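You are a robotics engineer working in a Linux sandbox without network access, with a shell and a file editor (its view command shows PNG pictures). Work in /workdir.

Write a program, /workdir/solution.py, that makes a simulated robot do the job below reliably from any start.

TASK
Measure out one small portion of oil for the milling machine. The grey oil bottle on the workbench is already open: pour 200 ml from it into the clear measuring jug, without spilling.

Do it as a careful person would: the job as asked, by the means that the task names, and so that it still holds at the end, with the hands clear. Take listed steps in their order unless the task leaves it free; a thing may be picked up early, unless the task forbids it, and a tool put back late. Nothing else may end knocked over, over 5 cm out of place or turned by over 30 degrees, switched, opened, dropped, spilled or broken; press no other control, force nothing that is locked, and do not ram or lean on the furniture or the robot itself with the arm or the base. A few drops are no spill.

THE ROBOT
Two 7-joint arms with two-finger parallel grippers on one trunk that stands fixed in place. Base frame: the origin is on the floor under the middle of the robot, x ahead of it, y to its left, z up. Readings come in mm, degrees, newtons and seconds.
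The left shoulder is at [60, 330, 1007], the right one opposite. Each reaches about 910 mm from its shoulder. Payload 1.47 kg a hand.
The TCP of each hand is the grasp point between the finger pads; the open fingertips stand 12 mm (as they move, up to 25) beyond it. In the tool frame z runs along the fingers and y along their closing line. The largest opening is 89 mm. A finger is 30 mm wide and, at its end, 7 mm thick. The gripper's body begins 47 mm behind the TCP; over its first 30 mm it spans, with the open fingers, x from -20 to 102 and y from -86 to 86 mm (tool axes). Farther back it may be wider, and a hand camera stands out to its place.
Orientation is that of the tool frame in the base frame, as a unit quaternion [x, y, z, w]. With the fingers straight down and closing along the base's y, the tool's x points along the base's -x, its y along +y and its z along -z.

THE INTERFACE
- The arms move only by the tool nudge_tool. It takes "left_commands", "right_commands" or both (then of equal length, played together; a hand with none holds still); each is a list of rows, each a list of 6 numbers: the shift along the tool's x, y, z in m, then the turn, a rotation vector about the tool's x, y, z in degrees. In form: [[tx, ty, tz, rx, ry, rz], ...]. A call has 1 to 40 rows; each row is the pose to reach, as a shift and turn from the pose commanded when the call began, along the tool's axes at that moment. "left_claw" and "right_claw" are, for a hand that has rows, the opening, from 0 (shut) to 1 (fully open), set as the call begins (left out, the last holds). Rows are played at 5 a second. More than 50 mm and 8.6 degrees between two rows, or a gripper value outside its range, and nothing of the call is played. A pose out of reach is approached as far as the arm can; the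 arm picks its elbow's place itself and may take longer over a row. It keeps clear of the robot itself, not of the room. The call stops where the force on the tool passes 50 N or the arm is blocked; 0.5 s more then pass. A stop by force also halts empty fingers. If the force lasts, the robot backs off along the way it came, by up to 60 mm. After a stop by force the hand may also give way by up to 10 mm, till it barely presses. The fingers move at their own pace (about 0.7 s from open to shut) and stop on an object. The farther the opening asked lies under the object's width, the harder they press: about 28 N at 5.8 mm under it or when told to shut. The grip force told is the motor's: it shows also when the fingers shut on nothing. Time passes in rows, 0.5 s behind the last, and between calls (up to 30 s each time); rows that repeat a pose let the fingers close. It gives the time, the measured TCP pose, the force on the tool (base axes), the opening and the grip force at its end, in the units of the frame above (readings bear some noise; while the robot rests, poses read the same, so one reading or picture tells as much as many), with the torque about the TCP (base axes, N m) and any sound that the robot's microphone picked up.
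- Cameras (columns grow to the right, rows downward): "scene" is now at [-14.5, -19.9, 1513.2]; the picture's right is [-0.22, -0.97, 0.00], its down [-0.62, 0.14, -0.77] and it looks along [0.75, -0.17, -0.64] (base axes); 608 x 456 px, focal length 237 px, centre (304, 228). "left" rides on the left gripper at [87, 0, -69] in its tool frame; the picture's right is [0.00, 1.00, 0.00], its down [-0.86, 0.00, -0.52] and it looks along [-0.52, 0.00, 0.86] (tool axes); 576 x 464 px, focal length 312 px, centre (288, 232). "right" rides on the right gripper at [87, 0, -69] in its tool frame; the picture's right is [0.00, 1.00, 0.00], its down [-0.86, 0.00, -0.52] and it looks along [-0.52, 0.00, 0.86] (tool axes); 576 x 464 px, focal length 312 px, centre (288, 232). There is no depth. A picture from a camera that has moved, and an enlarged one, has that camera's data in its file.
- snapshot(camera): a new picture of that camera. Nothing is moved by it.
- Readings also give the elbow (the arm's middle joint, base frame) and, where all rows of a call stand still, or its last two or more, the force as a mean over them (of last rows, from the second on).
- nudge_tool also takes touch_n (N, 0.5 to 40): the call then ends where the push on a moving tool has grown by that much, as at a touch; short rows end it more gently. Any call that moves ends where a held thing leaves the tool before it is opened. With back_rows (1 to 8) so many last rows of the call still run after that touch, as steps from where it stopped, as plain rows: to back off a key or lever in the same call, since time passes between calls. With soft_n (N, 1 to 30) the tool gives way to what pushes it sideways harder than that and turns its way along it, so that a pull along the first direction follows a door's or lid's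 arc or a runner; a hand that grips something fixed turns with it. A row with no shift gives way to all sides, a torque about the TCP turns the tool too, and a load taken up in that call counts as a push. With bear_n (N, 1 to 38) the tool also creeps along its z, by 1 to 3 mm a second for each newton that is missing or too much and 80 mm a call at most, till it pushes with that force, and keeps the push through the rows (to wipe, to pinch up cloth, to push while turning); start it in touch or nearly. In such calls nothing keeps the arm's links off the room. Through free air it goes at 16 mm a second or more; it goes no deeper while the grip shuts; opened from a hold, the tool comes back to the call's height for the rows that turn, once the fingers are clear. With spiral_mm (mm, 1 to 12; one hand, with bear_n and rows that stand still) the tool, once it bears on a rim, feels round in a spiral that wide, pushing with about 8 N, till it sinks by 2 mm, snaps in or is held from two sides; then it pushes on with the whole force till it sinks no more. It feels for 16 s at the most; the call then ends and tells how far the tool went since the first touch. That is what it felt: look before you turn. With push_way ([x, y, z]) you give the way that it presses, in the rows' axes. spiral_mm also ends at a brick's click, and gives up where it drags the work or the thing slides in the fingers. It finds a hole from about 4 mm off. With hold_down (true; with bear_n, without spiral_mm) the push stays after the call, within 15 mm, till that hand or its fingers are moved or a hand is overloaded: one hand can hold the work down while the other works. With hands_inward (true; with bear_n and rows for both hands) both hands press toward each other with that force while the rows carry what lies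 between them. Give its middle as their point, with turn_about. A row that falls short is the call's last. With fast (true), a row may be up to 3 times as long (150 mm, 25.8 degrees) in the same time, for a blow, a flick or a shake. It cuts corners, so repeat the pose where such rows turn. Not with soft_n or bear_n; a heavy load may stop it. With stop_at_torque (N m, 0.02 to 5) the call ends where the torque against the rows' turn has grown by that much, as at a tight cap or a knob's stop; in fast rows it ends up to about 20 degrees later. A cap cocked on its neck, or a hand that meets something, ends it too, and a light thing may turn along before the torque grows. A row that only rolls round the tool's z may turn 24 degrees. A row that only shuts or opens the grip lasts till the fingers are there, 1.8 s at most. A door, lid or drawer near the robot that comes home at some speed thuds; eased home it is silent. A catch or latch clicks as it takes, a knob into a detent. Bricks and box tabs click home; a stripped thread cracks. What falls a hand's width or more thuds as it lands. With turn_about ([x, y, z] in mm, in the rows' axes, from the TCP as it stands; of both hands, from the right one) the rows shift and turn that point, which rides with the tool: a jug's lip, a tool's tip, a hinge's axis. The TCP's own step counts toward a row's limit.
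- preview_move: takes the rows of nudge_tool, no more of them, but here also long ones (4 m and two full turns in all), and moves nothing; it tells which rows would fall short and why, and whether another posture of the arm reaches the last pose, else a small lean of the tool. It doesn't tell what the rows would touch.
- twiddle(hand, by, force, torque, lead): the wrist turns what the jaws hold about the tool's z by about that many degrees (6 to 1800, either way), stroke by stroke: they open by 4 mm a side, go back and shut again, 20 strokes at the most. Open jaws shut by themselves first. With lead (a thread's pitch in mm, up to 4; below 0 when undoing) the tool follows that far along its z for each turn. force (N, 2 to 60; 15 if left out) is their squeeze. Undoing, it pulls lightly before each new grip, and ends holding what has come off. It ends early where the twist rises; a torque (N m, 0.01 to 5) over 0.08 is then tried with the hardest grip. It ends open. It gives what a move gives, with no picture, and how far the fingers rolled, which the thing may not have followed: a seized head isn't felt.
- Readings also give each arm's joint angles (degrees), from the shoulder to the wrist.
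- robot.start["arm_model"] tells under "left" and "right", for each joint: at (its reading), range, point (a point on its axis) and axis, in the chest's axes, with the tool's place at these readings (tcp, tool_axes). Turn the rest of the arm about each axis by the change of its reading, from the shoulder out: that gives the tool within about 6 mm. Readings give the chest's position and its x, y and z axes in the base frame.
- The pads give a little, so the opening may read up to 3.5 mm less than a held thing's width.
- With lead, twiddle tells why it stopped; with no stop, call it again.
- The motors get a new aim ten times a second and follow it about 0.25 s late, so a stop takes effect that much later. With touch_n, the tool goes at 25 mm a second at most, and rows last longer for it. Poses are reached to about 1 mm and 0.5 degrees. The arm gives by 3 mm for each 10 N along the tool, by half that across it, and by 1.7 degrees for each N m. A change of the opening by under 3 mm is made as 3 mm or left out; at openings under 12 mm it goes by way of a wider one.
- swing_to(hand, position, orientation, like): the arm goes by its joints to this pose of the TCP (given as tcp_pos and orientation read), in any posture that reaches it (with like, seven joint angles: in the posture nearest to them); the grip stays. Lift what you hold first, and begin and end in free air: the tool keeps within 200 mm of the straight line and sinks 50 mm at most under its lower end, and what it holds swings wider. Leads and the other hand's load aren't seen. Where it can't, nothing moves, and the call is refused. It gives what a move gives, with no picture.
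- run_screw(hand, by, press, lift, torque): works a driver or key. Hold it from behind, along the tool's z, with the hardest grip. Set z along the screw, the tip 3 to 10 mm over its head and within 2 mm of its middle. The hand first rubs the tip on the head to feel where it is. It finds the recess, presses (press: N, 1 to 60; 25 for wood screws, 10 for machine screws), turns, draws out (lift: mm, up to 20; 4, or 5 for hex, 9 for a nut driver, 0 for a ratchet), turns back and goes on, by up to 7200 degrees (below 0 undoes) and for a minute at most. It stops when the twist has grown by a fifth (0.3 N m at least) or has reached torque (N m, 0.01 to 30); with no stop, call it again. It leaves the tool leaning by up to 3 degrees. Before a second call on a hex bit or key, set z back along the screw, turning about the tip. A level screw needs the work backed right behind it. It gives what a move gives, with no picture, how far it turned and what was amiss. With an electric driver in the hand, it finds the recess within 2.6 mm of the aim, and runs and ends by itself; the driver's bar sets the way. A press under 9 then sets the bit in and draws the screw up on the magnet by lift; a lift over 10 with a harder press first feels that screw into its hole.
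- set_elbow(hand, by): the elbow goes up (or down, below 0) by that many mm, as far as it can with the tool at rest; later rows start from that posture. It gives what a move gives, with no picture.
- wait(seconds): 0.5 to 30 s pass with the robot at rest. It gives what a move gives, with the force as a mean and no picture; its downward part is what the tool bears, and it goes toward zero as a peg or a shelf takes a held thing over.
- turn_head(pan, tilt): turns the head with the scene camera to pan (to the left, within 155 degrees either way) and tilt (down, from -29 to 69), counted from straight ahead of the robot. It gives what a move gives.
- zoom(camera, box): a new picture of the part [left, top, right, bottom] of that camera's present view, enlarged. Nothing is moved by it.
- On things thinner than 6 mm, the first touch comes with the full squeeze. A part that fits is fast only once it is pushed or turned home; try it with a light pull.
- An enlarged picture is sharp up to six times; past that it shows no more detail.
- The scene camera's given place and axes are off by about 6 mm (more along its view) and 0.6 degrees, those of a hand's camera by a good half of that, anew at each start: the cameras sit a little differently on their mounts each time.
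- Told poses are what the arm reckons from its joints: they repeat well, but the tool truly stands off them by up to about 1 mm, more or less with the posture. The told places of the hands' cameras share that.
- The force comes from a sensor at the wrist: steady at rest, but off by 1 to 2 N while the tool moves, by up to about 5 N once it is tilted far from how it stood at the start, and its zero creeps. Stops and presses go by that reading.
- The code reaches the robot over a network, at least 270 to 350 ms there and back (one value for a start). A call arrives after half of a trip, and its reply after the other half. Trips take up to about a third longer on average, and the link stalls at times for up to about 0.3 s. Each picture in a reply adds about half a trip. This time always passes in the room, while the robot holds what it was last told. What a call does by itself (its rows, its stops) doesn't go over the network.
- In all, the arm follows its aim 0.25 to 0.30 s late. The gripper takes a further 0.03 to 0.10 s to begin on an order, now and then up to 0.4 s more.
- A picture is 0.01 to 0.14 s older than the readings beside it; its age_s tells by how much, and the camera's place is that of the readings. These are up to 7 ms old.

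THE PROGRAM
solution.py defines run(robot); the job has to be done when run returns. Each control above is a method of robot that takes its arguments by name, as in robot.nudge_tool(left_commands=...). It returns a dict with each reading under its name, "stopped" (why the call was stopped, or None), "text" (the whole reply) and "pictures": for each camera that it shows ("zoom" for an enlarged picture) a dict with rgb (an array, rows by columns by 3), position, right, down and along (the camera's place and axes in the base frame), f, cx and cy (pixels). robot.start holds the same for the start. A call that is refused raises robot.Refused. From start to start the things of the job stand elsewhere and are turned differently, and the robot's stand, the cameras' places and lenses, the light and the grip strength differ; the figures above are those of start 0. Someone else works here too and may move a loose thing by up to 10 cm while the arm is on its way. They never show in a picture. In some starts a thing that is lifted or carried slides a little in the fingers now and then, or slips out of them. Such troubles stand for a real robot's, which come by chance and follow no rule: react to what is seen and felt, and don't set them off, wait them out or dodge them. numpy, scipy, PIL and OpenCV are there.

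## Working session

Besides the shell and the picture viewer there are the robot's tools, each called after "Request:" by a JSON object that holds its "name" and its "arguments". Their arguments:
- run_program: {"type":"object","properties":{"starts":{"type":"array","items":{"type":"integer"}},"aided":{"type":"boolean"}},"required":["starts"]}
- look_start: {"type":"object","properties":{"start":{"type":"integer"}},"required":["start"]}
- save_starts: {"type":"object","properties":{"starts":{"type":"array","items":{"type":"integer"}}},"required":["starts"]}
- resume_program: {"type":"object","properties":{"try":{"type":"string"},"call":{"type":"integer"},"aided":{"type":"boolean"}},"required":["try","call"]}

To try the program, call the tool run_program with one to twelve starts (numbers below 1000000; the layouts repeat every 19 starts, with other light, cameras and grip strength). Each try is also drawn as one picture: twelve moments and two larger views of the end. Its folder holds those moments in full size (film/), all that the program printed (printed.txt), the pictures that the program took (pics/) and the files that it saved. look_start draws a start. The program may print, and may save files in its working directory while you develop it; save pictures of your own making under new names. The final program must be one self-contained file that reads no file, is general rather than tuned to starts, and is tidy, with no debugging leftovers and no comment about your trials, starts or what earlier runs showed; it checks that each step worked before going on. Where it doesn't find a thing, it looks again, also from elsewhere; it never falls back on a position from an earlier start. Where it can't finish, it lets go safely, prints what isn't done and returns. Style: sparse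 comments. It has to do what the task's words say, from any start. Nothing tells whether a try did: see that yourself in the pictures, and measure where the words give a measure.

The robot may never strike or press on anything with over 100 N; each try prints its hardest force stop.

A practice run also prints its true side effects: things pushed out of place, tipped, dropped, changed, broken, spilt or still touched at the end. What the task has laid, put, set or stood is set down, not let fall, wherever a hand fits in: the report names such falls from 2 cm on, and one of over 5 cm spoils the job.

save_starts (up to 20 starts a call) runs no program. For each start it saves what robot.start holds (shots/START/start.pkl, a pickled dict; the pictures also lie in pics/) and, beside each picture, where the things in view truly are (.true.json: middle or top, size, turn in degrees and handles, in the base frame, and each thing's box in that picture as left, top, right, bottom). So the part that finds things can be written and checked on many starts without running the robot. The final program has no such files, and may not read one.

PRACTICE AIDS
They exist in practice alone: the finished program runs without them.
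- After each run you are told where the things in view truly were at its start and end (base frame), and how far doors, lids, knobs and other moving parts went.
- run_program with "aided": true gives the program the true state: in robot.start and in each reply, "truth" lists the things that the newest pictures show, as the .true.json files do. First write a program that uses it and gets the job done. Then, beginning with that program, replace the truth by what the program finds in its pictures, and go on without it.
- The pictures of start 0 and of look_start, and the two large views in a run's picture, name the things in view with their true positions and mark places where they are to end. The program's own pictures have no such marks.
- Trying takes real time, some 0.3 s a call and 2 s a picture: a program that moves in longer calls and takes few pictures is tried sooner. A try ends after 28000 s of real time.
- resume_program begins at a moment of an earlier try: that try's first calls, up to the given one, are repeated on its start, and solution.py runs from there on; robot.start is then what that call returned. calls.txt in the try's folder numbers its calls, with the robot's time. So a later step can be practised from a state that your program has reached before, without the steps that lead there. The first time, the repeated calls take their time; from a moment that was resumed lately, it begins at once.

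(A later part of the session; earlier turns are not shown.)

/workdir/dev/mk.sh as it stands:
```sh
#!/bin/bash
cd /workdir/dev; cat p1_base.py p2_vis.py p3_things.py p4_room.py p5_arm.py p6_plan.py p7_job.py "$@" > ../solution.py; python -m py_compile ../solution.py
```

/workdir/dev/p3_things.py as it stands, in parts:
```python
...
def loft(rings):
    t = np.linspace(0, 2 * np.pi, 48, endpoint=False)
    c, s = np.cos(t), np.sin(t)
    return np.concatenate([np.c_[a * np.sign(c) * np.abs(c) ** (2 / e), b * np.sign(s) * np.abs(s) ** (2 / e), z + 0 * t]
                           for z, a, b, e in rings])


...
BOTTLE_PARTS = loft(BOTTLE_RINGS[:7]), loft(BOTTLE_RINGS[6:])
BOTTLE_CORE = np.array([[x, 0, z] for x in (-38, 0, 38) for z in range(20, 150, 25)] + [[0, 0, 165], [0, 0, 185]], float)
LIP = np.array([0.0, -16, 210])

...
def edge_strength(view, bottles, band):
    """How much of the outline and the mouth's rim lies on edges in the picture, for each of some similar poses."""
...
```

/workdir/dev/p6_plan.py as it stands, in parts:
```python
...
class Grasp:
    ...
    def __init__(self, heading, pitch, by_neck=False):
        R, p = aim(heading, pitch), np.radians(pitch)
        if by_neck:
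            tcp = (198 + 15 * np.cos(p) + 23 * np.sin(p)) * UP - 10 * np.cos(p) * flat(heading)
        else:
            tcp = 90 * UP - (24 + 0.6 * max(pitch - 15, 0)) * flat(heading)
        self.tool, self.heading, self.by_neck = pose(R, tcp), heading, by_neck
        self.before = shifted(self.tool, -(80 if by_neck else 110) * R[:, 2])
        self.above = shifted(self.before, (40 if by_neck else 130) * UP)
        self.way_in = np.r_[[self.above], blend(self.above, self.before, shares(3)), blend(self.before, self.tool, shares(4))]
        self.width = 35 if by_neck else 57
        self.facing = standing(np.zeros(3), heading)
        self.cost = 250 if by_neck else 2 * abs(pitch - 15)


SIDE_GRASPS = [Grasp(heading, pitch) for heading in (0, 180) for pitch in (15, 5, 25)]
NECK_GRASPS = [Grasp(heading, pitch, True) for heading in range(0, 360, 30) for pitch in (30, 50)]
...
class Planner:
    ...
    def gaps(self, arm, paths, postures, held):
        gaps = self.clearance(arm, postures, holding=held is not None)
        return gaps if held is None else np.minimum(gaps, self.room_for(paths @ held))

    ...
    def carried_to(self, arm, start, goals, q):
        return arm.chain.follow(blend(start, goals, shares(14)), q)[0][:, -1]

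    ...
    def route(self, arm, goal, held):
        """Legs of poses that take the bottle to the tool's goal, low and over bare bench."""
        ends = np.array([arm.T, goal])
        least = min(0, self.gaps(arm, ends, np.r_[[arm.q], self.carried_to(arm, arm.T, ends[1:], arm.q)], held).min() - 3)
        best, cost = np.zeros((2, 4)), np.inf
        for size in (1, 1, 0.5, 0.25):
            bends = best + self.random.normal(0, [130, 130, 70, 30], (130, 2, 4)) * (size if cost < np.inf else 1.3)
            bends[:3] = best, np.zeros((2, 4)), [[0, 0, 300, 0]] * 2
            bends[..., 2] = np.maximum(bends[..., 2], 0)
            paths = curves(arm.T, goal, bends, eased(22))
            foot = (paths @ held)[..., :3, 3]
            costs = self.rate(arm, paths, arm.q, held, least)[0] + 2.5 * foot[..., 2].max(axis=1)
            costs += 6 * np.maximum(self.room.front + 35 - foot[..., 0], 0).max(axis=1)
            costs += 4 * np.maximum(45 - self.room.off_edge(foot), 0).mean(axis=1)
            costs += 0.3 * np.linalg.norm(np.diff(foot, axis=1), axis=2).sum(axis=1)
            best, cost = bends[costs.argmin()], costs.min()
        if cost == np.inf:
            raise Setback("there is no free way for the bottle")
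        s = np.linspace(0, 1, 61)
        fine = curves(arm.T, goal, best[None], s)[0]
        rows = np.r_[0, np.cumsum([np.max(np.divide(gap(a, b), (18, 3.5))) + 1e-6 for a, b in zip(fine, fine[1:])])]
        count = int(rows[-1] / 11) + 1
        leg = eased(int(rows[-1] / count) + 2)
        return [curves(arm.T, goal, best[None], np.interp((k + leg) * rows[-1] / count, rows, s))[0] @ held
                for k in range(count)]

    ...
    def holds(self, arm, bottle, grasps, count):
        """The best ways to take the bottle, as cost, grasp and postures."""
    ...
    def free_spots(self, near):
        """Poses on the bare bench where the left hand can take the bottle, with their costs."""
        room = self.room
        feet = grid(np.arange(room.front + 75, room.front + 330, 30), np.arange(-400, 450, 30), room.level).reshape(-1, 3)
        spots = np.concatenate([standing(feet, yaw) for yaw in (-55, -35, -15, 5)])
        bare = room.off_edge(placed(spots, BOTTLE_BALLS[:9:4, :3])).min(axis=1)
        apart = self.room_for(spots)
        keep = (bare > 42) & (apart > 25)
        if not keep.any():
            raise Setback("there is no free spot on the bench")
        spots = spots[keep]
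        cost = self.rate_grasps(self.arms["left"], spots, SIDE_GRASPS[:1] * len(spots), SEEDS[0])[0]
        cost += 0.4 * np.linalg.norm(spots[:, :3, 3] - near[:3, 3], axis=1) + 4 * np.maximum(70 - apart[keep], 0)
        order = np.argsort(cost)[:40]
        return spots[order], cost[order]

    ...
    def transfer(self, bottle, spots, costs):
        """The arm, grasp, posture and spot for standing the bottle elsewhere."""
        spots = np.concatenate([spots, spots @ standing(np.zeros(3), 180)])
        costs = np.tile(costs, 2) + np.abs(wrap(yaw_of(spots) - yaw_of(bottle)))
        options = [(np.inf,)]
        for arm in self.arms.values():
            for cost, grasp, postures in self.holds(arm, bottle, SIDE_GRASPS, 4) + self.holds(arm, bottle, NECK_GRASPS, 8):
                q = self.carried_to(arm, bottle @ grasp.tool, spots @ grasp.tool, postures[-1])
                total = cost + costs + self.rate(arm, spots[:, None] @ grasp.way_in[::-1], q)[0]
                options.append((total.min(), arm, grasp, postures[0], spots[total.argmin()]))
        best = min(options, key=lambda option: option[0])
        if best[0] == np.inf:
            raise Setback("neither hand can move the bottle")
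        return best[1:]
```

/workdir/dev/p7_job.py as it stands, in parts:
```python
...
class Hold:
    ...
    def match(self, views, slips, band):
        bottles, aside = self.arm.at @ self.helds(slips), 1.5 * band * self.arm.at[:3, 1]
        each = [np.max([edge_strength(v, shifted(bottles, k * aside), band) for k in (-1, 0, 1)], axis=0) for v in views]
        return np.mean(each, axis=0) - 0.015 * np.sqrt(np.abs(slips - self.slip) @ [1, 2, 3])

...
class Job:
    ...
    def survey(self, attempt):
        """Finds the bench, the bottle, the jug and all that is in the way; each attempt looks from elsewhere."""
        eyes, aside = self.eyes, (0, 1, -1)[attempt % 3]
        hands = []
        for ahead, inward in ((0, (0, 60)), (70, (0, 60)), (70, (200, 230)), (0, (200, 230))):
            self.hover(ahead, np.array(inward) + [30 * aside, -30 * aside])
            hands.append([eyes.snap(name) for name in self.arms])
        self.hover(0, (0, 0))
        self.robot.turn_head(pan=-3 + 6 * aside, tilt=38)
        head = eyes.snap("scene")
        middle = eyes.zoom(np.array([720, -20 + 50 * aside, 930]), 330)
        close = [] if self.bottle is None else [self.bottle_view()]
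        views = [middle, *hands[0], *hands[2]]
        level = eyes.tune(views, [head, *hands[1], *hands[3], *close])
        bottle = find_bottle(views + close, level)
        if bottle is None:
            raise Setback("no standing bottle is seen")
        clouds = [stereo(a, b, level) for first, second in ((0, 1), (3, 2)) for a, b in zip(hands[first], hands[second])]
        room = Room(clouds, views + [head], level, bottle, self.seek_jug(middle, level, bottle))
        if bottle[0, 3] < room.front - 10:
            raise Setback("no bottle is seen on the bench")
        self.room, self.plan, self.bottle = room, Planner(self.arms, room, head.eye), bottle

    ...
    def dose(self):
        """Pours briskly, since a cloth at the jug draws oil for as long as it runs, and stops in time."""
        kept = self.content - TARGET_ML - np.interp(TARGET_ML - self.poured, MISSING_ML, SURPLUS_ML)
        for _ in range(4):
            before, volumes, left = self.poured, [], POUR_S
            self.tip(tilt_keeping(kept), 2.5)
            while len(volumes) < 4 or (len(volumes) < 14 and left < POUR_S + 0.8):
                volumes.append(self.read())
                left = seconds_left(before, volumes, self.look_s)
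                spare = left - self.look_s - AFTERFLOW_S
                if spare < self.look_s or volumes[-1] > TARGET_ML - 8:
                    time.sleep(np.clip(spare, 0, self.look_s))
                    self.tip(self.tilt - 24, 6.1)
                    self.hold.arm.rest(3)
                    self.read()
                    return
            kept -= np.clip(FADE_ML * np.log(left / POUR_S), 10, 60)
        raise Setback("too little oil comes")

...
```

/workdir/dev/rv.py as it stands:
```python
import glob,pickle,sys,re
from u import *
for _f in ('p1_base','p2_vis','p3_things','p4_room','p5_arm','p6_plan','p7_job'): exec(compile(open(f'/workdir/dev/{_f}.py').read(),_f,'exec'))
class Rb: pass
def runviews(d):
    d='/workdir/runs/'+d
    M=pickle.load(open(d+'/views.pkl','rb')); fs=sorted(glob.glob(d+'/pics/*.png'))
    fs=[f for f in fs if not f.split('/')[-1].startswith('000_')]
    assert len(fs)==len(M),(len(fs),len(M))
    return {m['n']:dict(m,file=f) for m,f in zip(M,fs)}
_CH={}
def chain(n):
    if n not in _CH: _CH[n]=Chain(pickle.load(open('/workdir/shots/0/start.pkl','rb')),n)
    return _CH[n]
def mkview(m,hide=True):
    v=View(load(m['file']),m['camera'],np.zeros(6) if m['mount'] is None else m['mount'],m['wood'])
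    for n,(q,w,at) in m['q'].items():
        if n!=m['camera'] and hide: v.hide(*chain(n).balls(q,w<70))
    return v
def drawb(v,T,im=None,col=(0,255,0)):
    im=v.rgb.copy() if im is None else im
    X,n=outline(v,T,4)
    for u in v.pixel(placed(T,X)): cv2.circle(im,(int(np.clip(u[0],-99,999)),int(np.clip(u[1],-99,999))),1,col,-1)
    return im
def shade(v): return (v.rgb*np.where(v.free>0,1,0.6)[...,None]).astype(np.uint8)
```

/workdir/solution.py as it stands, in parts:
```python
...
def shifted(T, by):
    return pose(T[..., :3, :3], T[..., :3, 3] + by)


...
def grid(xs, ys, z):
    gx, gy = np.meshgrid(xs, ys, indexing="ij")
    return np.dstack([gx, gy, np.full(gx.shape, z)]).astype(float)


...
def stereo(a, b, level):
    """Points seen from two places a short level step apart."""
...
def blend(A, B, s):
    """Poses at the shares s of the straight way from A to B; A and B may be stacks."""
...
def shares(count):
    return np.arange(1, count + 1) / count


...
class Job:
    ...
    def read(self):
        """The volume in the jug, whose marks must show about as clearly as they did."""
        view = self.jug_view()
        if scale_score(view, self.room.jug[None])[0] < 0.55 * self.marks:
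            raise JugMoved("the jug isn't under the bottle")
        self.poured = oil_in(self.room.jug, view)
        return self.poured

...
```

```bash
cd /workdir/dev; cat hooks.py; cat res.py; cat z12.py; cut -c1-220 ../runs/036_start62/log.txt | head -90
```

```text
# ---- development hooks
import pickle as _pk, time as _tm
_F = open("log.txt", "w")
np.set_printoptions(precision=1, suppress=True, linewidth=200)
def _log(*a):
    print(*[round(float(x), 2) if isinstance(x, (float, np.floating)) else x for x in a], file=_F, flush=True)
Job.log = staticmethod(_log)
_TRUTH = {}
_VIEWS = []
_NOW = {}
def _ps(T):
    return "None" if T is None else "[%.1f %.1f %.1f y%.1f t%.1f]" % (*T[:3, 3], yaw_of(T), np.degrees(np.arccos(min(T[2, 2], 1))))
class _Spy:
    def __init__(s, r): s.r = r; s.start = r.start; s.Refused = r.Refused; s.n = 0
    def __getattr__(s, name):
        def f(**k):
            s.n += 1
            r = getattr(s.r, name)(**k)
            for t in r.get("truth") or []:
                key = (t["centre"], t.get("yaw"), t.get("tilt"))
                old = _TRUTH.get(t["name"]); _NOW[t["name"]] = key
                if t["name"] == "way oil bottle" and _JOB[0] and _JOB[0].hold: continue
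                if old is None and ("bottle" in t["name"] or "jug" in t["name"]) or old is not None and (np.abs(np.array(old[0]) - key[0]).max() > 1.5 or abs((old[1] or 0) - (key[1] or 0)) > 1.5):
                    _log("   TRUTH", t["name"], key)
                _TRUTH[t["name"]] = key if old is None or np.abs(np.array(old[0]) - key[0]).max() > 1.5 or abs((old[1] or 0) - (key[1] or 0)) > 1.5 else old
            if name in ("nudge_tool", "swing_to", "wait"):
                for h in ("left", "right"):
                    if h + "_commands" in k and len(k) < 4 and not ("left_commands" in k and "right_commands" in k) or k.get("hand") == h:
                        _log("  #%d" % s.n, name, h, len(k.get(h + "_commands", [])), r["time"], np.array(r[h + "_tcp_pos"]), np.array(r[h + "_joint angles"]).round().astype(int), "F", np.array(r[h + "_wrist_force"]), "M", r[h + "_moment"], r[h + "_grip_width"], r["stopped"] or "", [l for l in r["text"].split("\n") if "sound" in l or "heard" in l] or "")
            _SPY[0] = s.n
            return r
        return f
_SPY = [0]
def _wrap(cls, name, after):
    old = getattr(cls, name) if cls else globals()[name]
    def f(*a, **k):
        t = _tm.process_time(); r = old(*a, **k); after(r, a, _tm.process_time() - t); return r
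    setattr(cls, name, f) if cls else globals().__setitem__(name, f)
def _keep(v, a, t):
    v.n = _SPY[0]
    _VIEWS.append(dict(n=v.n, camera=v.camera, mount=a[0].mounts.get(v.camera), wood=v.wood, q={k: (x.q, x.width, x.at) for k, x in a[0].arms.items()}, f=v.f, centre=v.centre,
                       jug=_JOB[0].room.jug if _JOB[0].room else None, bottle=_JOB[0].bottle, held=_JOB[0].hold and _JOB[0].hold.held, grasp=_JOB[0].hold and _JOB[0].hold.grasp.tool, tilt=_JOB[0].tilt, time=max(x.time for x in a[0].arms.values()), truth=_NOW.get("way oil bottle"), slip=_JOB[0].hold and _JOB[0].hold.slip, hand=_JOB[0].hold and _JOB[0].hold.arm.name, level=_JOB[0].room.level if _JOB[0].room else None))
    _pk.dump(_VIEWS, open("views.pkl", "wb"))
_JOB = [None]
_wrap(Job, "__init__", lambda r, a, t: _JOB.__setitem__(0, a[0]))
_wrap(Eyes, "view", _keep)
_wrap(Job, "survey", lambda r, a, t: (_log("survey", t, a[0].room.level, a[0].room.front, a[0].room.left, _ps(a[0].bottle), _ps(a[0].room.jug)), _pk.dump((a[0].room.__dict__, a[0].bottle), open("room%d.pkl" % a[1], "wb"))))
_wrap(None, "fit_bottle", lambda r, a, t: len(a[0]) < 3 and _log(" fit_bottle", a[0][0].n, _ps(a[1]), "->", _ps(r[0]), r[1]))
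_wrap(None, "fit_jug", lambda r, a, t: _log(" fit_jug", a[0].n, _ps(r[0]), r[1]))
_wrap(Job, "take", lambda r, a, t: _log("taken", a[1].name, "neck" if a[2].by_neck else "side", a[2].heading))
_wrap(Planner, "pouring_hold", lambda r, a, t: _log("pouring_hold", r is not None, t))
_wrap(Planner, "transfer", lambda r, a, t: _log("transfer", r[0].name, r[1].by_neck, _ps(r[3]), t))
_wrap(Hold, "track", lambda r, a, t: _log(" track", a[1][0].n, a[0].slip, t, (a[0].arm.at @ a[0].held @ [0, 0, 111.5, 1])[:3], _NOW.get("way oil bottle")))
_wrap(Job, "read", lambda r, a, t: _log("dose", a[0].hold.arm.time, a[0].tilt, a[0].content, r, a[0].look_s))
_wrap(None, "seconds_left", lambda r, a, t: _log("  left", r))
_wrap(Planner, "landing", lambda r, a, t: _log("landing", _ps(r), "asked", _ps(a[3]), t))
_wrap(Job, "report", lambda r, a, t: a[0].room and _log("final", oil_in(a[0].room.jug, a[0].jug_view())))
_init = Setback.__init__
Setback.__init__ = lambda s, m: (_init(s, m), _log("setback", m))[0]
_run = run
def run(robot):
    _run(_Spy(robot))


# ---- resume helper (development)
import pickle as _pk2
def resumed(robot, folder, n, holding=None):
    """A Job as it stood at picture number n of an earlier try."""
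    d = "/workdir/runs/" + folder
    start = dict(_pk2.load(open("/workdir/shots/0/start.pkl", "rb")))
    start.update({k: v for k, v in robot.start.items()})
    class R:
        def __getattr__(s, k): return getattr(robot, k)
    r = R(); r.start = start
    job = Job(r)
    M = _pk2.load(open(d + "/views.pkl", "rb"))
    m = [x for x in M if x["n"] <= n][-1]
    for x in M:
        if x["mount"] is not None: job.eyes.mounts[x["camera"]], job.eyes.wood[x["camera"]] = x["mount"], x["wood"]
    job.eyes.mounts.setdefault("right", np.zeros(6))
    room, bottle = _pk2.load(open(d + "/room0.pkl", "rb"))
    job.room = Room.__new__(Room); job.room.__dict__.update(room)
    if m["jug"] is not None: job.room.jug = m["jug"]
    job.bottle = job.origin = bottle if m["bottle"] is None else m["bottle"]
    job.plan = Planner(job.arms, job.room, job.eyes.snap("scene").eye)
    if holding:
        g = [g for g in SIDE_GRASPS + NECK_GRASPS if np.allclose(g.tool, m["grasp"])][0]
        job.hold = Hold(job.arms[holding], g); job.hold.held = m["held"]
        B = job.arms[holding].at @ m["held"] @ np.linalg.inv(g.facing)
        job.tilt = np.degrees(np.arccos(B[2, 2])); job.spout = (job.room.jug, round(yaw_of(B) / 10) * 10)
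    return job
from rv import *
from PIL import Image
ims=[]
for d in ('034_start31','034_start40','034_start35','034_start38','034_start45','033_start31'):
    V=runviews(d); L=[l.split() for l in open(f'/workdir/runs/{d}/calls.txt') if l[0].isdigit()]
    k=[int(l[0])+1 for l in L if l[3]=='wait' and int(l[0])+1 in V and V[int(l[0])+1]['tilt']>50][-1]
    m=V[k]; v=mkview(m); jug=m['jug']; ml=oil_in(jug,v)
    c=v.pixel(placed(jug,jug_wall(180,35)[None])[0]); s=v.scale(jug[:3,3]); h=int(42*s); Z=600/(2*h)
    x0,y0=int(c[0])-h,int(c[1])-h
    im=cv2.resize(np.ascontiguousarray(np.pad(v.rgb,((0,200),(0,200),(0,0)))[y0:y0+2*h,x0:x0+2*h]),(600,600),interpolation=cv2.INTER_CUBIC).astype(float)
    im=np.clip(im*170/np.percentile(im,95),0,255).astype(np.uint8)
    for vol,col in ((150,(0,255,255)),(200,(0,255,0)),(250,(255,255,255))):
        z=np.interp(vol,MARK_ML,MARK_HEIGHTS)
        P=jug[:3,3]+jug_wall(np.arange(130,250,12),z,3.0)+z*(jug[:3,2]-UP)
        for u in (v.pixel(P)+0.5-[x0,y0])*Z: cv2.circle(im,(int(u[0]),int(u[1])),2,col,-1)
    cv2.putText(im,f'{d} {ml:.0f}',(5,20),0,0.7,(255,255,0),2); ims.append(im)
Image.fromarray(np.vstack([np.hstack(ims[:3]),np.hstack(ims[3:])])).save('/tmp/z2.png')
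   TRUTH way oil bottle ([654.0, 63.0, 991.0], -107.0, 0)
   TRUTH measuring jug ([748.0, 254.0, 954.0], -91.0, 2)
  #1 swing_to right 0 3.1 [ 480.1 -400.6 1250. ] [ 11 -44 -19 132   4  38 -22] F [ 0.1  0.3 -0.1] M [-0.02, 0.0, -0.04] 88.9  
  #2 swing_to left 0 6.4 [ 480.3  319.9 1249.9] [ 12 -45  -9 134   0  36  -9] F [-1.3  0.1  0.4] M [-0.01, -0.08, -0.02] 88.9  
 fit_jug 19 [748.6 269.1 884.3 y0.5 t1.8] 0.89
survey 4.37 879.42 550.0 640.0 [656.3 61.8 879.4 y73.1 t0.0] [748.6 269.1 884.3 y0.5 t1.8]
FAULT bottle
pouring_hold False 0.04
transfer left True [625.0 -10.0 879.4 y125.0 t0.0] 1.38
  #20 swing_to left 0 32.4 [ 586.8   33.  1206. ] [ 26  -1  -1  95  18  49 -29] F [ 0.4 -1.   0.4] M [0.13, 0.06, 0.0] 88.9  
 fit_bottle 21 [626.3 -8.2 879.4 y73.1 t0.0] -> [630.3 -6.5 879.4 y71.1 t0.0] 0.13
 fit_bottle 21 [658.3 63.8 879.4 y72.0 t0.0] -> [655.0 61.7 879.4 y72.0 t0.0] 0.79
 fit_bottle 21 [658.3 57.8 879.4 y84.0 t0.0] -> [655.0 61.7 879.4 y72.0 t0.0] 0.79
 fit_bottle 21 [658.3 63.8 879.4 y60.0 t0.0] -> [655.1 61.7 879.4 y72.0 t0.0] 0.79
setback the bottle isn't where it was
  #23 nudge_tool left 5 35.7 [ 586.5   34.  1205.8] [ 26  -1  -1  96  18  49 -29] F [ 0.5 -0.8  0.3] M [0.1, 0.07, -0.01] 88.9  
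  #24 nudge_tool left 1 36.8 [ 586.5   34.  1205.8] [ 26  -1  -1  96  18  49 -29] F [ 0.5 -0.6  0.4] M [0.09, 0.07, -0.02] 88.9  
  #25 nudge_tool left 1 37.9 [ 586.5   34.  1205.8] [ 26  -1  -1  96  18  49 -29] F [ 0.4 -0.9  0.3] M [0.13, 0.05, 0.0] 88.9  
  #26 swing_to left 0 40.7 [ 480.5  319.4 1250.6] [ 12 -45  -9 134   0  36  -8] F [-1.1 -0.4  0.5] M [0.04, -0.06, 0.04] 88.9  
 fit_jug 44 [749.3 269.4 882.6 y0.4 t1.7] 0.88
survey 4.24 879.43 550.0 640.0 [656.0 61.6 879.4 y73.1 t0.0] [749.3 269.4 882.6 y0.4 t1.7]
pouring_hold False 0.04
transfer left True [655.0 50.0 879.4 y125.0 t0.0] 1.35
  #45 swing_to left 0 66.6 [ 601.2   79.4 1206.2] [24 -4  2 99 -8 46 14] F [-1.1 -0.3  0.2] M [0.04, -0.12, 0.04] 88.9  
 fit_bottle 46 [656.0 61.6 879.4 y73.1 t0.0] -> [655.7 61.8 879.4 y72.7 t0.0] 0.83
  #48 nudge_tool left 2 69.9 [ 600.5   78.8 1166.5] [ 24  -5   2 107  -9  39  14] F [-0.8 -0.3  0.8] M [0.04, -0.04, 0.02] 88.9  
 fit_bottle 49 [655.7 61.8 879.4 y72.7 t0.0] -> [655.7 61.7 879.4 y72.4 t0.0] 0.81
  #51 nudge_tool left 2 72.4 [ 625.3   71.2 1135.7] [ 24   1   2 106 -10  34  15] F [-0.7 -0.3  0.7] M [0.04, -0.05, 0.02] 88.9  
 fit_bottle 52 [655.7 61.7 879.4 y72.4 t0.0] -> [655.6 61.8 879.4 y72.7 t0.0] 0.77
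  #54 nudge_tool left 3 75.1 [ 649.4   63.7 1105.4] [ 24   6   2 104 -11  30  15] F [-0.6 -0.7  0.4] M [0.08, -0.05, 0.06] 88.9  
 fit_bottle 55 [655.6 61.8 879.4 y72.7 t0.0] -> [655.4 61.7 879.4 y72.6 t0.0] 0.77
  #58 nudge_tool left 5 80.4 [ 649.1   64.  1106.8] [ 24   6   2 104 -11  30  15] F [-1.3  0.7  3. ] M [0.09, -0.03, 0.03] 33.8  
  #59 nudge_tool left 5 82.3 [ 649.9   63.5 1129.9] [ 23   6   2 101 -10  34  14] F [-1.4  0.2  2.3] M [0.06, -0.1, 0.04] 33.1  
  #61 nudge_tool left 32 86.1 [ 649.2   63.6 1130.2] [ 23   5   2 101  -9  34  14] F [-0.6 -0.1  0.9] M [0.02, -0.01, 0.0] 0.0 stopped in row 4 (left hand): the force on the tool changed by as much as was asked; the comm
  #62 nudge_tool left 5 88.6 [ 649.3   63.5 1130.2] [ 23   6   2 101  -9  34  14] F [-0.7 -0.6  0.3] M [0.08, -0.07, 0.06] 88.9  
  #63 nudge_tool left 3 90.1 [ 599.9   78.2 1191. ] [ 24  -4   3 102  -8  43  13] F [-1.  -0.5  0.1] M [0.07, -0.11, 0.05] 88.9  
  #64 nudge_tool left 2 91.4 [ 600.2   78.3 1231.6] [24 -3  3 94 -7 50 12] F [-0.4 -0.2  0. ] M [0.02, -0.05, 0.01] 88.9  
setback the bottle didn't come up
  #65 swing_to left 0 94.2 [ 479.8  319.2 1250.9] [ 12 -45  -9 134   0  36  -9] F [-1.2 -0.1  0.7] M [0.02, -0.03, 0.01] 88.9  
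 fit_jug 83 [750.0 270.1 883.4 y0.5 t1.8] 0.89
survey 4.0 879.36 550.0 640.0 [657.2 61.1 879.4 y73.0 t0.0] [750.0 270.1 883.4 y0.5 t1.8]
pouring_hold False 0.04
transfer left True [655.0 50.0 879.4 y125.0 t0.0] 1.28
  #84 swing_to left 0 121.6 [ 602.3   79.6 1206.2] [25 -4  1 99 -8 46 13] F [-0.7 -0.3  0.2] M [0.04, -0.07, 0.03] 88.9  
 fit_bottle 85 [657.2 61.1 879.4 y73.0 t0.0] -> [656.9 61.1 879.4 y73.0 t0.0] 0.84
  #87 nudge_tool left 2 124.9 [ 601.9   77.1 1165.1] [ 25  -4   1 106  -9  39  15] F [-0.6  0.   0.1] M [0.0, -0.06, 0.0] 88.9  
 fit_bottle 88 [656.9 61.1 879.4 y73.0 t0.0] -> [656.7 61.1 879.4 y72.3 t0.0] 0.85
  #90 nudge_tool left 2 127.4 [ 626.5   71.3 1135.2] [ 25   1   1 106  -9  34  14] F [-1.1 -0.7  0.4] M [0.09, -0.12, 0.07] 88.9  
 fit_bottle 91 [656.7 61.1 879.4 y72.3 t0.0] -> [656.5 61.1 879.4 y72.6 t0.0] 0.79
  #93 nudge_tool left 3 130.2 [ 650.8   63.4 1105. ] [ 24   6   1 104 -10  31  14] F [-0.8 -0.3  0.6] M [0.05, -0.05, 0.04] 88.9  
 fit_bottle 94 [656.5 61.1 879.4 y72.6 t0.0] -> [656.2 61.1 879.4 y72.5 t0.0] 0.82
  #97 nudge_tool left 5 135.3 [ 650.4   63.4 1106.1] [ 24   6   1 104 -10  31  15] F [-1.3  0.7  2.7] M [0.04, -0.07, 0.03] 35.0  
  #98 nudge_tool left 5 137.3 [ 650.    63.2 1125.9] [ 24   6   1 101 -10  34  14] F [-0.4 -0.3 -6. ] M [0.06, 0.0, 0.02] 33.8  
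 track 100 [-1.  1.  0.] 0.46 [ 656.7   61.3 1013.3] ([656.0, 61.0, 1010.0], -107.0, 0)
taken left neck 270
 fit_jug 102 [750.3 270.3 883.1 y0.6 t1.9] 0.88
landing [655.0 50.0 879.4 y125.0 t0.0] asked [655.0 50.0 879.4 y125.0 t0.0] 0.02
  #103 nudge_tool left 9 144.8 [ 649.7   54.6 1125.5] [ 33  11  -1  91 -32  50  55] F [-1.3  0.3 -6.1] M [-0.07, -0.1, -0.06] 33.8  
 track 104 [0. 1. 0.] 0.44 [ 656.8   55.7 1011.7] ([656.0, 55.0, 1010.0], -81.0, 0)
 fit_jug 106 [749.1 269.9 884.2 y0.7 t1.9] 0.88
  #107 nudge_tool left 9 149.7 [ 649.2   45.1 1126.4] [ 41  25  -4  69 -38  75  78] F [-1.9  0.1 -6. ] M [-0.07, -0.14, -0.11] 33.8  
 track 108 [3. 2. 0.] 0.44 [ 656.3   49.7 1009.6] ([654.0, 49.0, 1011.0], -55.0, 1)
 fit_jug 110 [751.8 271.6 881.7 y1.2 t2.2] 0.72
  #111 nudge_tool left 30 156.8 [ 649.5   45.1 1107.4] [ 41  24  -4  72 -38  73  80] F [-1.7  0.1 -4.8] M [-0.09, -0.2, -0.15] 33.8 stopped in row 20 (left hand): the force on the tool changed by as much as was asked; th
   TRUTH way oil bottle ([656.0, 49.0, 991.0], -55.0, 0)
  #112 nudge_tool left 5 159.2 [ 648.6   45.4 1107.4] [ 41  24  -4  72 -38  73  80] F [-2.1  0.7  0.2] M [-0.1, -0.23, -0.17] 88.5  
  #113 nudge_tool left 3 160.7 [ 606.8   16.  1168. ] [ 46  24  -3  63 -38  84  79] F [-1.6  0.5  0.2] M [-0.09, -0.17, -0.14] 88.5  
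  #114 nudge_tool left 2 162.0 [ 606.7   16.1 1208.4] [ 46  28  -3  50 -37  92  74] F [-1.9  0.6  0.1] M [-0.1, -0.21, -0.15] 88.5  
 fit_bottle 115 [656.5 49.4 879.4 y124.7 t0.0] -> [659.2 48.7 879.4 y125.5 t0.0] 0.86
  #117 swing_to left 0 165.9 [ 479.8  320.1 1249.5] [ 12 -45  -9 134   0  36  -9] F [-1.2 -0.3  1.1] M [0.04, 0.01, 0.04] 88.5  
pouring_hold True 0.54
  #118 swing_to left 0 169.5 [ 583.6  154.4 1127.2] [ -9  12   0 113 -87 -60  58] F [ 1.  -1.   0.4] M [0.11, 0.07, -0.08] 88.5  
 fit_bottle 119 [659.2 48.7 879.4 y125.5 t0.0] -> [654.4 47.8 879.4 y124.7 t0.0] 0.75
  #121 nudge_tool left 4 172.3 [580.  155.  997.7] [ -9  24   1 125 -74 -63  30] F [-0.1 -1.   1.3] M [0.19, 0.09, 0.06] 88.5  
 fit_bottle 122 [654.4 47.8 879.4 y124.7 t0.0] -> [656.4 48.2 879.4 y127.3 t0.0] 0.77
  #124 nudge_tool left 2 174.8 [610.  109.8 983.6] [ -4  28   4 122 -65 -58  27] F [ 0.6 -1.3  0.8] M [0.13, 0.07, 0.02] 88.5  
 fit_bottle 125 [656.4 48.2 879.4 y127.3 t0.0] -> [657.2 48.3 879.4 y128.0 t0.0] 0.76
  #127 nudge_tool left 4 177.7 [642.4  66.9 969.2] [ -1  35   7 114 -60 -53  26] F [ 0.1 -0.9  1.2] M [0.16, 0.09, 0.02] 88.5  
 fit_bottle 128 [657.2 48.3 879.4 y128.0 t0.0] -> [659.9 48.0 879.4 y125.9 t0.0] 0.7
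  #131 nudge_tool left 5 182.9 [642.1  66.9 969.2] [ -1  34   7 114 -60 -53  26] F [-0.2 -1.6  1.4] M [0.21, 0.04, 0.09] 57.8  
  #132 nudge_tool left 5 185.7 [642.8  66.8 991.4] [ -1  32   7 114 -62 -52  29] F [ 0.2 -1.1 -5.3] M [0.3, 0.18, 0.05] 57.4  
 track 134 [-3.  0.  0.] 0.5 [ 656.8   48.1 1016.2] ([656.0, 49.0, 1014.0], -54.0, 0)
taken left side 180
FAULT jug
 fit_jug 136 [706.9 329.3 882.3 y-1.6 t1.0] 0.03
 fit_jug 137 [751.0 270.8 882.5 y0.6 t1.9] 0.65
setback the jug has been moved
 fit_jug 138 [750.7 271.0 884.1 y1.2 t2.0] 0.68
  #139 nudge_tool left 12 195.9 [584.2 231.4 995.1] [ -6  12   0 147 -39 -58  13] F [-0.7 -0.7 -5.4] M [0.13, 0.19, 0.1] 57.4  
 track 140 [-2.  0.  0.] 0.47 [ 605.5  220.3 1018.6] ([605.0, 221.0, 1017.0], -29.0, 0)
```

```bash
cd /workdir; ls runs/036_start62 | head -30; cat runs/036_start62/printed.txt | tail -30 | cut -c1-400; cat dev/rv.py; cat dev/res.py | head -5; df -h /workdir | tail -1; du -sh runs
```

```text
calls.txt
film
film.png
log.txt
pics
printed.txt
room0.pkl
room1.pkl
room2.pkl
room3.pkl
room4.pkl
room5.pkl
solution.py
views.pkl
Setback: the bottle isn't where it was.
Setback: the bottle didn't come up.
Setback: the bottle has slipped in the fingers.
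Setback: the bottle has slipped in the fingers.
Setback: the left arm was held up (stopped in row 7 (left hand): the held thing left the tool; the commanded pose is now the measured one).
Done: about 199 ml of oil are in the jug.
import glob,pickle,sys,re
from u import *
for _f in ('p1_base','p2_vis','p3_things','p4_room','p5_arm','p6_plan','p7_job'): exec(compile(open(f'/workdir/dev/{_f}.py').read(),_f,'exec'))
class Rb: pass
def runviews(d):
    d='/workdir/runs/'+d
    M=pickle.load(open(d+'/views.pkl','rb')); fs=sorted(glob.glob(d+'/pics/*.png'))
    fs=[f for f in fs if not f.split('/')[-1].startswith('000_')]
    assert len(fs)==len(M),(len(fs),len(M))
    return {m['n']:dict(m,file=f) for m,f in zip(M,fs)}
_CH={}
def chain(n):
    if n not in _CH: _CH[n]=Chain(pickle.load(open('/workdir/shots/0/start.pkl','rb')),n)
    return _CH[n]
def mkview(m,hide=True):
    v=View(load(m['file']),m['camera'],np.zeros(6) if m['mount'] is None else m['mount'],m['wood'])
    for n,(q,w,at) in m['q'].items():
        if n!=m['camera'] and hide: v.hide(*chain(n).balls(q,w<70))
    return v
def drawb(v,T,im=None,col=(0,255,0)):
    im=v.rgb.copy() if im is None else im
    X,n=outline(v,T,4)
    for u in v.pixel(placed(T,X)): cv2.circle(im,(int(np.clip(u[0],-99,999)),int(np.clip(u[1],-99,999))),1,col,-1)
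    return im
def shade(v): return (v.rgb*np.where(v.free>0,1,0.6)[...,None]).astype(np.uint8)


# ---- resume helper (development)
import pickle as _pk2
def resumed(robot, folder, n, holding=None):
/dev/vda        252G  6.3G   75G   8% /
4.5G	runs
```

```bash
cd /workdir/runs; for d in 034_* 036_* 033_*; do echo -n "$d  "; grep "TRUTH way oil bottle" $d/log.txt | sed -n '1p;$p' | sed 's/   TRUTH way oil bottle//' | tr '\n' ' '; grep -c "^transfer" $d/log.txt; done
```

```text
034_start31   ([541.0, -59.0, 991.0], -70.0, 0)  ([542.0, -57.0, 991.0], -70.0, 0) 0
034_start32   ([783.0, -311.0, 991.0], 97.0, 0)  ([783.0, -309.0, 991.0], 97.0, 0) 2
034_start33   ([739.0, -17.0, 991.0], 47.0, 0)  ([740.0, -15.0, 991.0], 47.0, 0) 2
034_start35   ([721.0, -121.0, 991.0], 108.0, 0)  ([723.0, -122.0, 991.0], 106.0, 0) 3
034_start36   ([634.0, -118.0, 991.0], -66.0, 0)  ([636.0, -118.0, 991.0], -67.0, 0) 2
034_start37   ([641.0, 25.0, 991.0], -82.0, 0)  ([644.0, 27.0, 991.0], -82.0, 0) 0
034_start38   ([645.0, -163.0, 991.0], -64.0, 0)  ([646.0, -160.0, 991.0], -63.0, 0) 0
034_start40   ([838.0, -241.0, 991.0], -5.0, 0)  ([837.0, -241.0, 991.0], -6.0, 0) 2
034_start42   ([745.0, -146.0, 991.0], -120.0, 0)  ([747.0, -146.0, 991.0], -121.0, 0) 2
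034_start43   ([654.0, 63.0, 991.0], -107.0, 0)  ([656.0, 64.0, 991.0], -107.0, 0) 2
034_start44   ([676.0, -21.0, 991.0], -98.0, 0)  ([679.0, -22.0, 991.0], -99.0, 0) 2
034_start45   ([613.0, -6.0, 991.0], -4.0, 0)  ([608.0, -9.0, 991.0], -5.0, 0) 0
036_start48   ([559.0, 133.0, 991.0], 117.0, 0)  ([560.0, 135.0, 991.0], 118.0, 0) 1
036_start49   ([591.0, -120.0, 991.0], 99.0, 0)  ([594.0, -121.0, 991.0], 102.0, 0) 1
036_start56   ([641.0, 25.0, 991.0], -82.0, 0)  ([641.0, 24.0, 991.0], -85.0, 0) 1
036_start57   ([645.0, -163.0, 991.0], -64.0, 0)  ([645.0, -164.0, 991.0], -63.0, 0) 1
036_start62   ([654.0, 63.0, 991.0], -107.0, 0)  ([655.0, 61.0, 991.0], -108.0, 0) 5
036_start64   ([613.0, -6.0, 991.0], -4.0, 0)  ([612.0, -9.0, 991.0], -4.0, 0) 1
033_start11   ([591.0, -120.0, 991.0], 99.0, 0)  ([592.0, -114.0, 991.0], 101.0, 0) 2
033_start20   ([561.0, -144.0, 991.0], -43.0, 0)  ([560.0, -146.0, 992.0], -44.0, 0) 0
033_start27   ([625.0, -143.0, 991.0], -151.0, 0)  ([626.0, -144.0, 991.0], -152.0, 0) 2
033_start28   ([539.0, -13.0, 991.0], 115.0, 0)  ([538.0, -15.0, 991.0], 115.0, 0) 0
033_start29   ([559.0, 133.0, 991.0], 117.0, 0)  ([559.0, 134.0, 991.0], 117.0, 0) 0
033_start3   ([727.0, 46.0, 991.0], 121.0, 0)  ([729.0, 46.0, 991.0], 121.0, 0) 4
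033_start30   ([591.0, -120.0, 991.0], 100.0, 0)  ([592.0, -121.0, 991.0], 99.0, 0) 2
033_start31   ([541.0, -59.0, 991.0], -70.0, 0)  ([542.0, -58.0, 991.0], -70.0, 0) 2
033_start32   ([783.0, -311.0, 991.0], 97.0, 0)  ([784.0, -308.0, 991.0], 98.0, 0) 10
033_start33   ([739.0, -17.0, 991.0], 47.0, 0)  ([678.0, -10.0, 991.0], -14.0, 0) 10
033_start34   ([657.0, 17.0, 991.0], -53.0, 0)  ([656.0, 18.0, 991.0], -56.0, 0) 0
033_start35   ([721.0, -121.0, 991.0], 108.0, 0)  ([723.0, -121.0, 991.0], 107.0, 0) 6
```

```bash
cd /workdir/runs; grep -n "left the tool" 036_start62/log.txt | cut -c1-60; n=$(grep -n "left the tool" 036_start62/log.txt | head -1 | cut -d: -f1); sed -n "$((n-14)),$((n+16))p" 036_start62/log.txt | cut -c1-210
```

```text
203:  #292 nudge_tool left 12 397.4 [ 706.4  430.1 1126.3] [
204:setback the left arm was held up (stopped in row 7 (left
  #273 swing_to left 0 375.5 [ 756.2  412.2 1206.4] [-6 18  0 71 -4 51  7] F [-1.9  0.9  0.3] M [-0.13, -0.2, -0.12] 88.9  
 fit_bottle 274 [812.9 423.2 879.3 y161.1 t0.0] -> [808.0 420.2 879.3 y159.0 t0.0] 0.62
  #276 nudge_tool left 2 378.0 [ 750.4  410.8 1166.7] [-6 15  0 82 -2 42  4] F [-1.1  0.   0.6] M [-0.04, -0.09, -0.03] 88.9  
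 fit_bottle 277 [808.0 420.2 879.3 y159.0 t0.0] -> [808.6 420.6 879.3 y159.3 t0.0] 0.68
  #279 nudge_tool left 2 380.6 [ 776.7  415.3 1135.8] [-6 21  0 79 -3 40  4] F [-1.7  0.1  0.6] M [-0.05, -0.16, -0.05] 88.9  
 fit_bottle 280 [808.6 420.6 879.3 y159.3 t0.0] -> [806.9 419.6 879.3 y158.8 t0.0] 0.61
  #282 nudge_tool left 3 383.5 [ 800.4  418.4 1104.3] [-7 26  0 76 -2 37  4] F [-1.3  0.5  0.2] M [-0.08, -0.15, -0.07] 88.9  
 fit_bottle 283 [806.9 419.6 879.3 y158.8 t0.0] -> [808.5 420.3 879.3 y158.9 t0.0] 0.58
  #286 nudge_tool left 5 388.6 [ 800.1  418.6 1105.1] [-7 26  0 76 -2 37  4] F [-2.   0.7  1.7] M [-0.03, -0.19, -0.06] 36.9  
  #287 nudge_tool left 5 390.6 [ 800.6  418.1 1126.7] [-6 27  0 72 -2 41  4] F [-1.9  0.2 -4.3] M [-0.06, -0.17, -0.06] 33.8  
 track 289 [ 0.  5. -1.] 0.39 [ 810.1  419.5 1012.5] ([808.0, 419.0, 1013.0], -21.0, 1)
taken left neck 210
 fit_jug 291 [749.0 269.8 883.2 y1.2 t1.3] 0.89
landing [655.6 61.8 879.4 y72.7 t0.0] asked [655.6 61.8 879.4 y72.7 t0.0] 0.02
  #292 nudge_tool left 12 397.4 [ 706.4  430.1 1126.3] [ -8   7  -1 100  -1  32   2] F [-1.3  0.4  0.1] M [-0.07, -0.14, -0.04] 0.0 stopped in row 7 (left hand): the held thing left the tool; the commanded pose
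setback the left arm was held up (stopped in row 7 (left hand): the held thing left the tool; the commanded pose is now the measured one)
   TRUTH way oil bottle ([787.0, 427.0, 995.0], -19.0, 0)
  #294 nudge_tool left 5 401.8 [ 706.4  430.1 1126.5] [ -8   7  -1 100  -1  33   2] F [-1.5  0.3  0.5] M [-0.07, -0.14, -0.05] 88.9  
  #295 nudge_tool left 3 403.4 [ 656.   421.  1188.1] [ -8  -3  -1 102  -1  41   2] F [-1.8  0.4  0.3] M [-0.08, -0.21, -0.08] 88.9  
  #296 nudge_tool left 2 404.8 [ 656.1  421.4 1227. ] [-8 -2 -1 94 -1 48  2] F [-1.3  0.2  0.5] M [-0.04, -0.13, -0.05] 88.9  
  #297 swing_to left 0 406.8 [ 479.6  320.  1250.5] [ 12 -45  -9 134   0  36  -8] F [-1.6  0.3  1.1] M [-0.02, -0.05, 0.0] 88.9  
 fit_jug 315 [749.3 269.5 883.4 y1.1 t1.3] 0.89
survey 4.4 879.31 550.0 640.0 [795.0 428.6 879.3 y159.3 t0.0] [749.3 269.5 883.4 y1.1 t1.3]
transfer left True [655.6 61.8 879.4 y72.7 t0.0] 0.51
  #316 swing_to left 0 434.7 [ 737.1  419.1 1207.1] [-6 14 -1 78 -2 48  3] F [-1.4 -0.2  0.6] M [-0.01, -0.12, 0.0] 88.9  
 fit_bottle 317 [795.0 428.6 879.3 y159.3 t0.0] -> [790.6 426.7 879.3 y161.3 t0.0] 0.64
  #319 nudge_tool left 2 438.0 [ 734.4  415.6 1165.1] [-5 12 -1 87 -4 41  7] F [-1.8  0.5  0.4] M [-0.1, -0.19, -0.08] 88.9  
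 fit_bottle 320 [790.6 426.7 879.3 y161.3 t0.0] -> [791.6 427.2 879.3 y161.1 t0.0] 0.66
  #322 nudge_tool left 2 440.5 [ 760.5  421.2 1134.7] [-6 18 -1 84 -4 38  6] F [-2.2  0.   0.3] M [-0.03, -0.26, -0.03] 88.9  
 fit_bottle 323 [791.6 427.2 879.3 y161.1 t0.0] -> [790.8 426.8 879.3 y161.4 t0.0] 0.64
  #325 nudge_tool left 3 443.3 [ 784.7  425.9 1103.9] [-6 23 -2 81 -4 36  6] F [-1.9  0.3 -0.2] M [-0.06, -0.24, -0.06] 88.9  
```

```bash
cd /workdir/dev; ./mk.sh; cd ..; awk 'length>120{print FILENAME": "FNR": "length}' solution.py; python - <<'E'
import ast,re,collections
src=open('/workdir/solution.py').read(); t=ast.parse(src)
words=collections.Counter(re.findall(r'[A-Za-z_]\w*',src))
names=set()
for n in ast.walk(t):
    if isinstance(n,(ast.FunctionDef,ast.ClassDef)): names.add(n.name)
    if isinstance(n,ast.Name) and isinstance(n.ctx,ast.Store): names.add(n.id)
    if isinstance(n,ast.Attribute) and isinstance(n.ctx,ast.Store): names.add(n.attr)
    if isinstance(n,ast.arg): names.add(n.arg)
print('once:',[n for n in names if words[n]==1])
for f in ast.walk(t):
    if isinstance(f,ast.FunctionDef):
        st={n.id for n in ast.walk(f) if isinstance(n,ast.Name) and isinstance(n.ctx,ast.Store)}|{a.arg for a in f.args.args}
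        ld={n.id for n in ast.walk(f) if isinstance(n,ast.Name) and isinstance(n.ctx,ast.Load)}
        u=st-ld-{'_','self'}
        if u: print(f.name,u)
sa={n.attr for n in ast.walk(t) if isinstance(n,ast.Attribute) and isinstance(n.ctx,ast.Store)}
la={n.attr for n in ast.walk(t) if isinstance(n,ast.Attribute) and isinstance(n.ctx,ast.Load)}
print('attr unused',sa-la)
E
grep -n "#" solution.py | grep -v -- "-----"
```

```text
solution.py: 261: 121
solution.py: 270: 121
solution.py: 733: 126
solution.py: 809: 122
solution.py: 878: 122
solution.py: 911: 123
solution.py: 996: 121
solution.py: 1109: 121
once: []
attr unused set()
174:            # Seen at a slant, the bottle's walls are dark and mirror the wood.
265:# Height, half width, half thickness and squareness.
525:        # A plain cloth lies flat, whatever false depths it gives.
557:# Spheres (x, y, z, radius) around the hand in its tool frame, and around the bottle.
715:# An arm that is nearly straight falls short of its aim.
923:# What the bottle can hold at each tilt.
926:# The stream weakens by a factor of e for each FADE_ML that has left, and runs on for a while after the stop.
928:# How much more than is missing the tilt has to release, for the pour to take about POUR_S.
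930:# The oil's colour fades out this far under the edge of its surface.
1089:            return self.room.jug  # Behind the bottle for now; it is looked at again before any oil runs.
1165:        arm.failed.append(posture)  # Until the fingers have closed on the bottle.
```

```bash
cd /workdir/dev; mkdir -p old/v037 && cp p?_*.py old/v037/ && python - <<'E'
def sub(f,a,b):
    s=open(f).read(); assert s.count(a)==1,(f,a,s.count(a)); open(f,'w').write(s.replace(a,b))
sub('p3_things.py','''    return np.concatenate([np.c_[a * np.sign(c) * np.abs(c) ** (2 / e), b * np.sign(s) * np.abs(s) ** (2 / e), z + 0 * t]
                           for z, a, b, e in rings])''','''    return np.vstack([np.c_[a * np.sign(c) * np.abs(c) ** (2 / e), b * np.sign(s) * np.abs(s) ** (2 / e), z + 0 * t]
                      for z, a, b, e in rings])''')
sub('p3_things.py','''BOTTLE_CORE = np.array([[x, 0, z] for x in (-38, 0, 38) for z in range(20, 150, 25)] + [[0, 0, 165], [0, 0, 185]], float)''',
'''BOTTLE_CORE = np.array([[x, 0, z] for x in (-38, 0, 38) for z in range(20, 150, 25)]
                       + [[0, 0, 165], [0, 0, 185]], float)''')
sub('p6_plan.py','''        self.way_in = np.r_[[self.above], blend(self.above, self.before, shares(3)), blend(self.before, self.tool, shares(4))]''',
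'''        self.way_in = np.r_[[self.above], blend(self.above, self.before, shares(3)),
                            blend(self.before, self.tool, shares(4))]''')
sub('p6_plan.py','''        least = min(0, self.gaps(arm, ends, np.r_[[arm.q], self.carried_to(arm, arm.T, ends[1:], arm.q)], held).min() - 3)''',
'''        postures = np.r_[[arm.q], self.carried_to(arm, arm.T, ends[1:], arm.q)]
        least = min(0, self.gaps(arm, ends, postures, held).min() - 3)''')
sub('p6_plan.py','''        feet = grid(np.arange(room.front + 75, room.front + 330, 30), np.arange(-400, 450, 30), room.level).reshape(-1, 3)
''','''        feet = grid(room.front + np.arange(75, 330, 30), np.arange(-400, 450, 30), room.level).reshape(-1, 3)
''')
sub('p6_plan.py','''            for cost, grasp, postures in self.holds(arm, bottle, SIDE_GRASPS, 4) + self.holds(arm, bottle, NECK_GRASPS, 8):
''','''            holds = self.holds(arm, bottle, SIDE_GRASPS, 4) + self.holds(arm, bottle, NECK_GRASPS, 8)
            for cost, grasp, postures in holds:
''')
sub('p7_job.py','''        each = [np.max([edge_strength(v, shifted(bottles, k * aside), band) for k in (-1, 0, 1)], axis=0) for v in views]
        return np.mean(each, axis=0) - 0.015''','''        each = [[edge_strength(v, shifted(bottles, k * aside), band) for k in (-1, 0, 1)] for v in views]
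        return np.max(each, axis=1).mean(axis=0) - 0.015''')
sub('p7_job.py','''        clouds = [stereo(a, b, level) for first, second in ((0, 1), (3, 2)) for a, b in zip(hands[first], hands[second])]''',
'''        clouds = [stereo(a, b, level) for near, far in ((0, 1), (3, 2)) for a, b in zip(hands[near], hands[far])]''')
sub('p7_job.py','''"""Pours briskly, since a cloth at the jug draws oil for as long as it runs, and stops in time."""''','''"""Pours what is missing in one brisk go, and tilts back in time for the afterflow."""''')
E
./mk.sh; awk 'length>120{print FILENAME": "FNR": "length}' ../solution.py; ./mk.sh hooks.py; grep -c FAULT ../solution.py
```

```text
0
```

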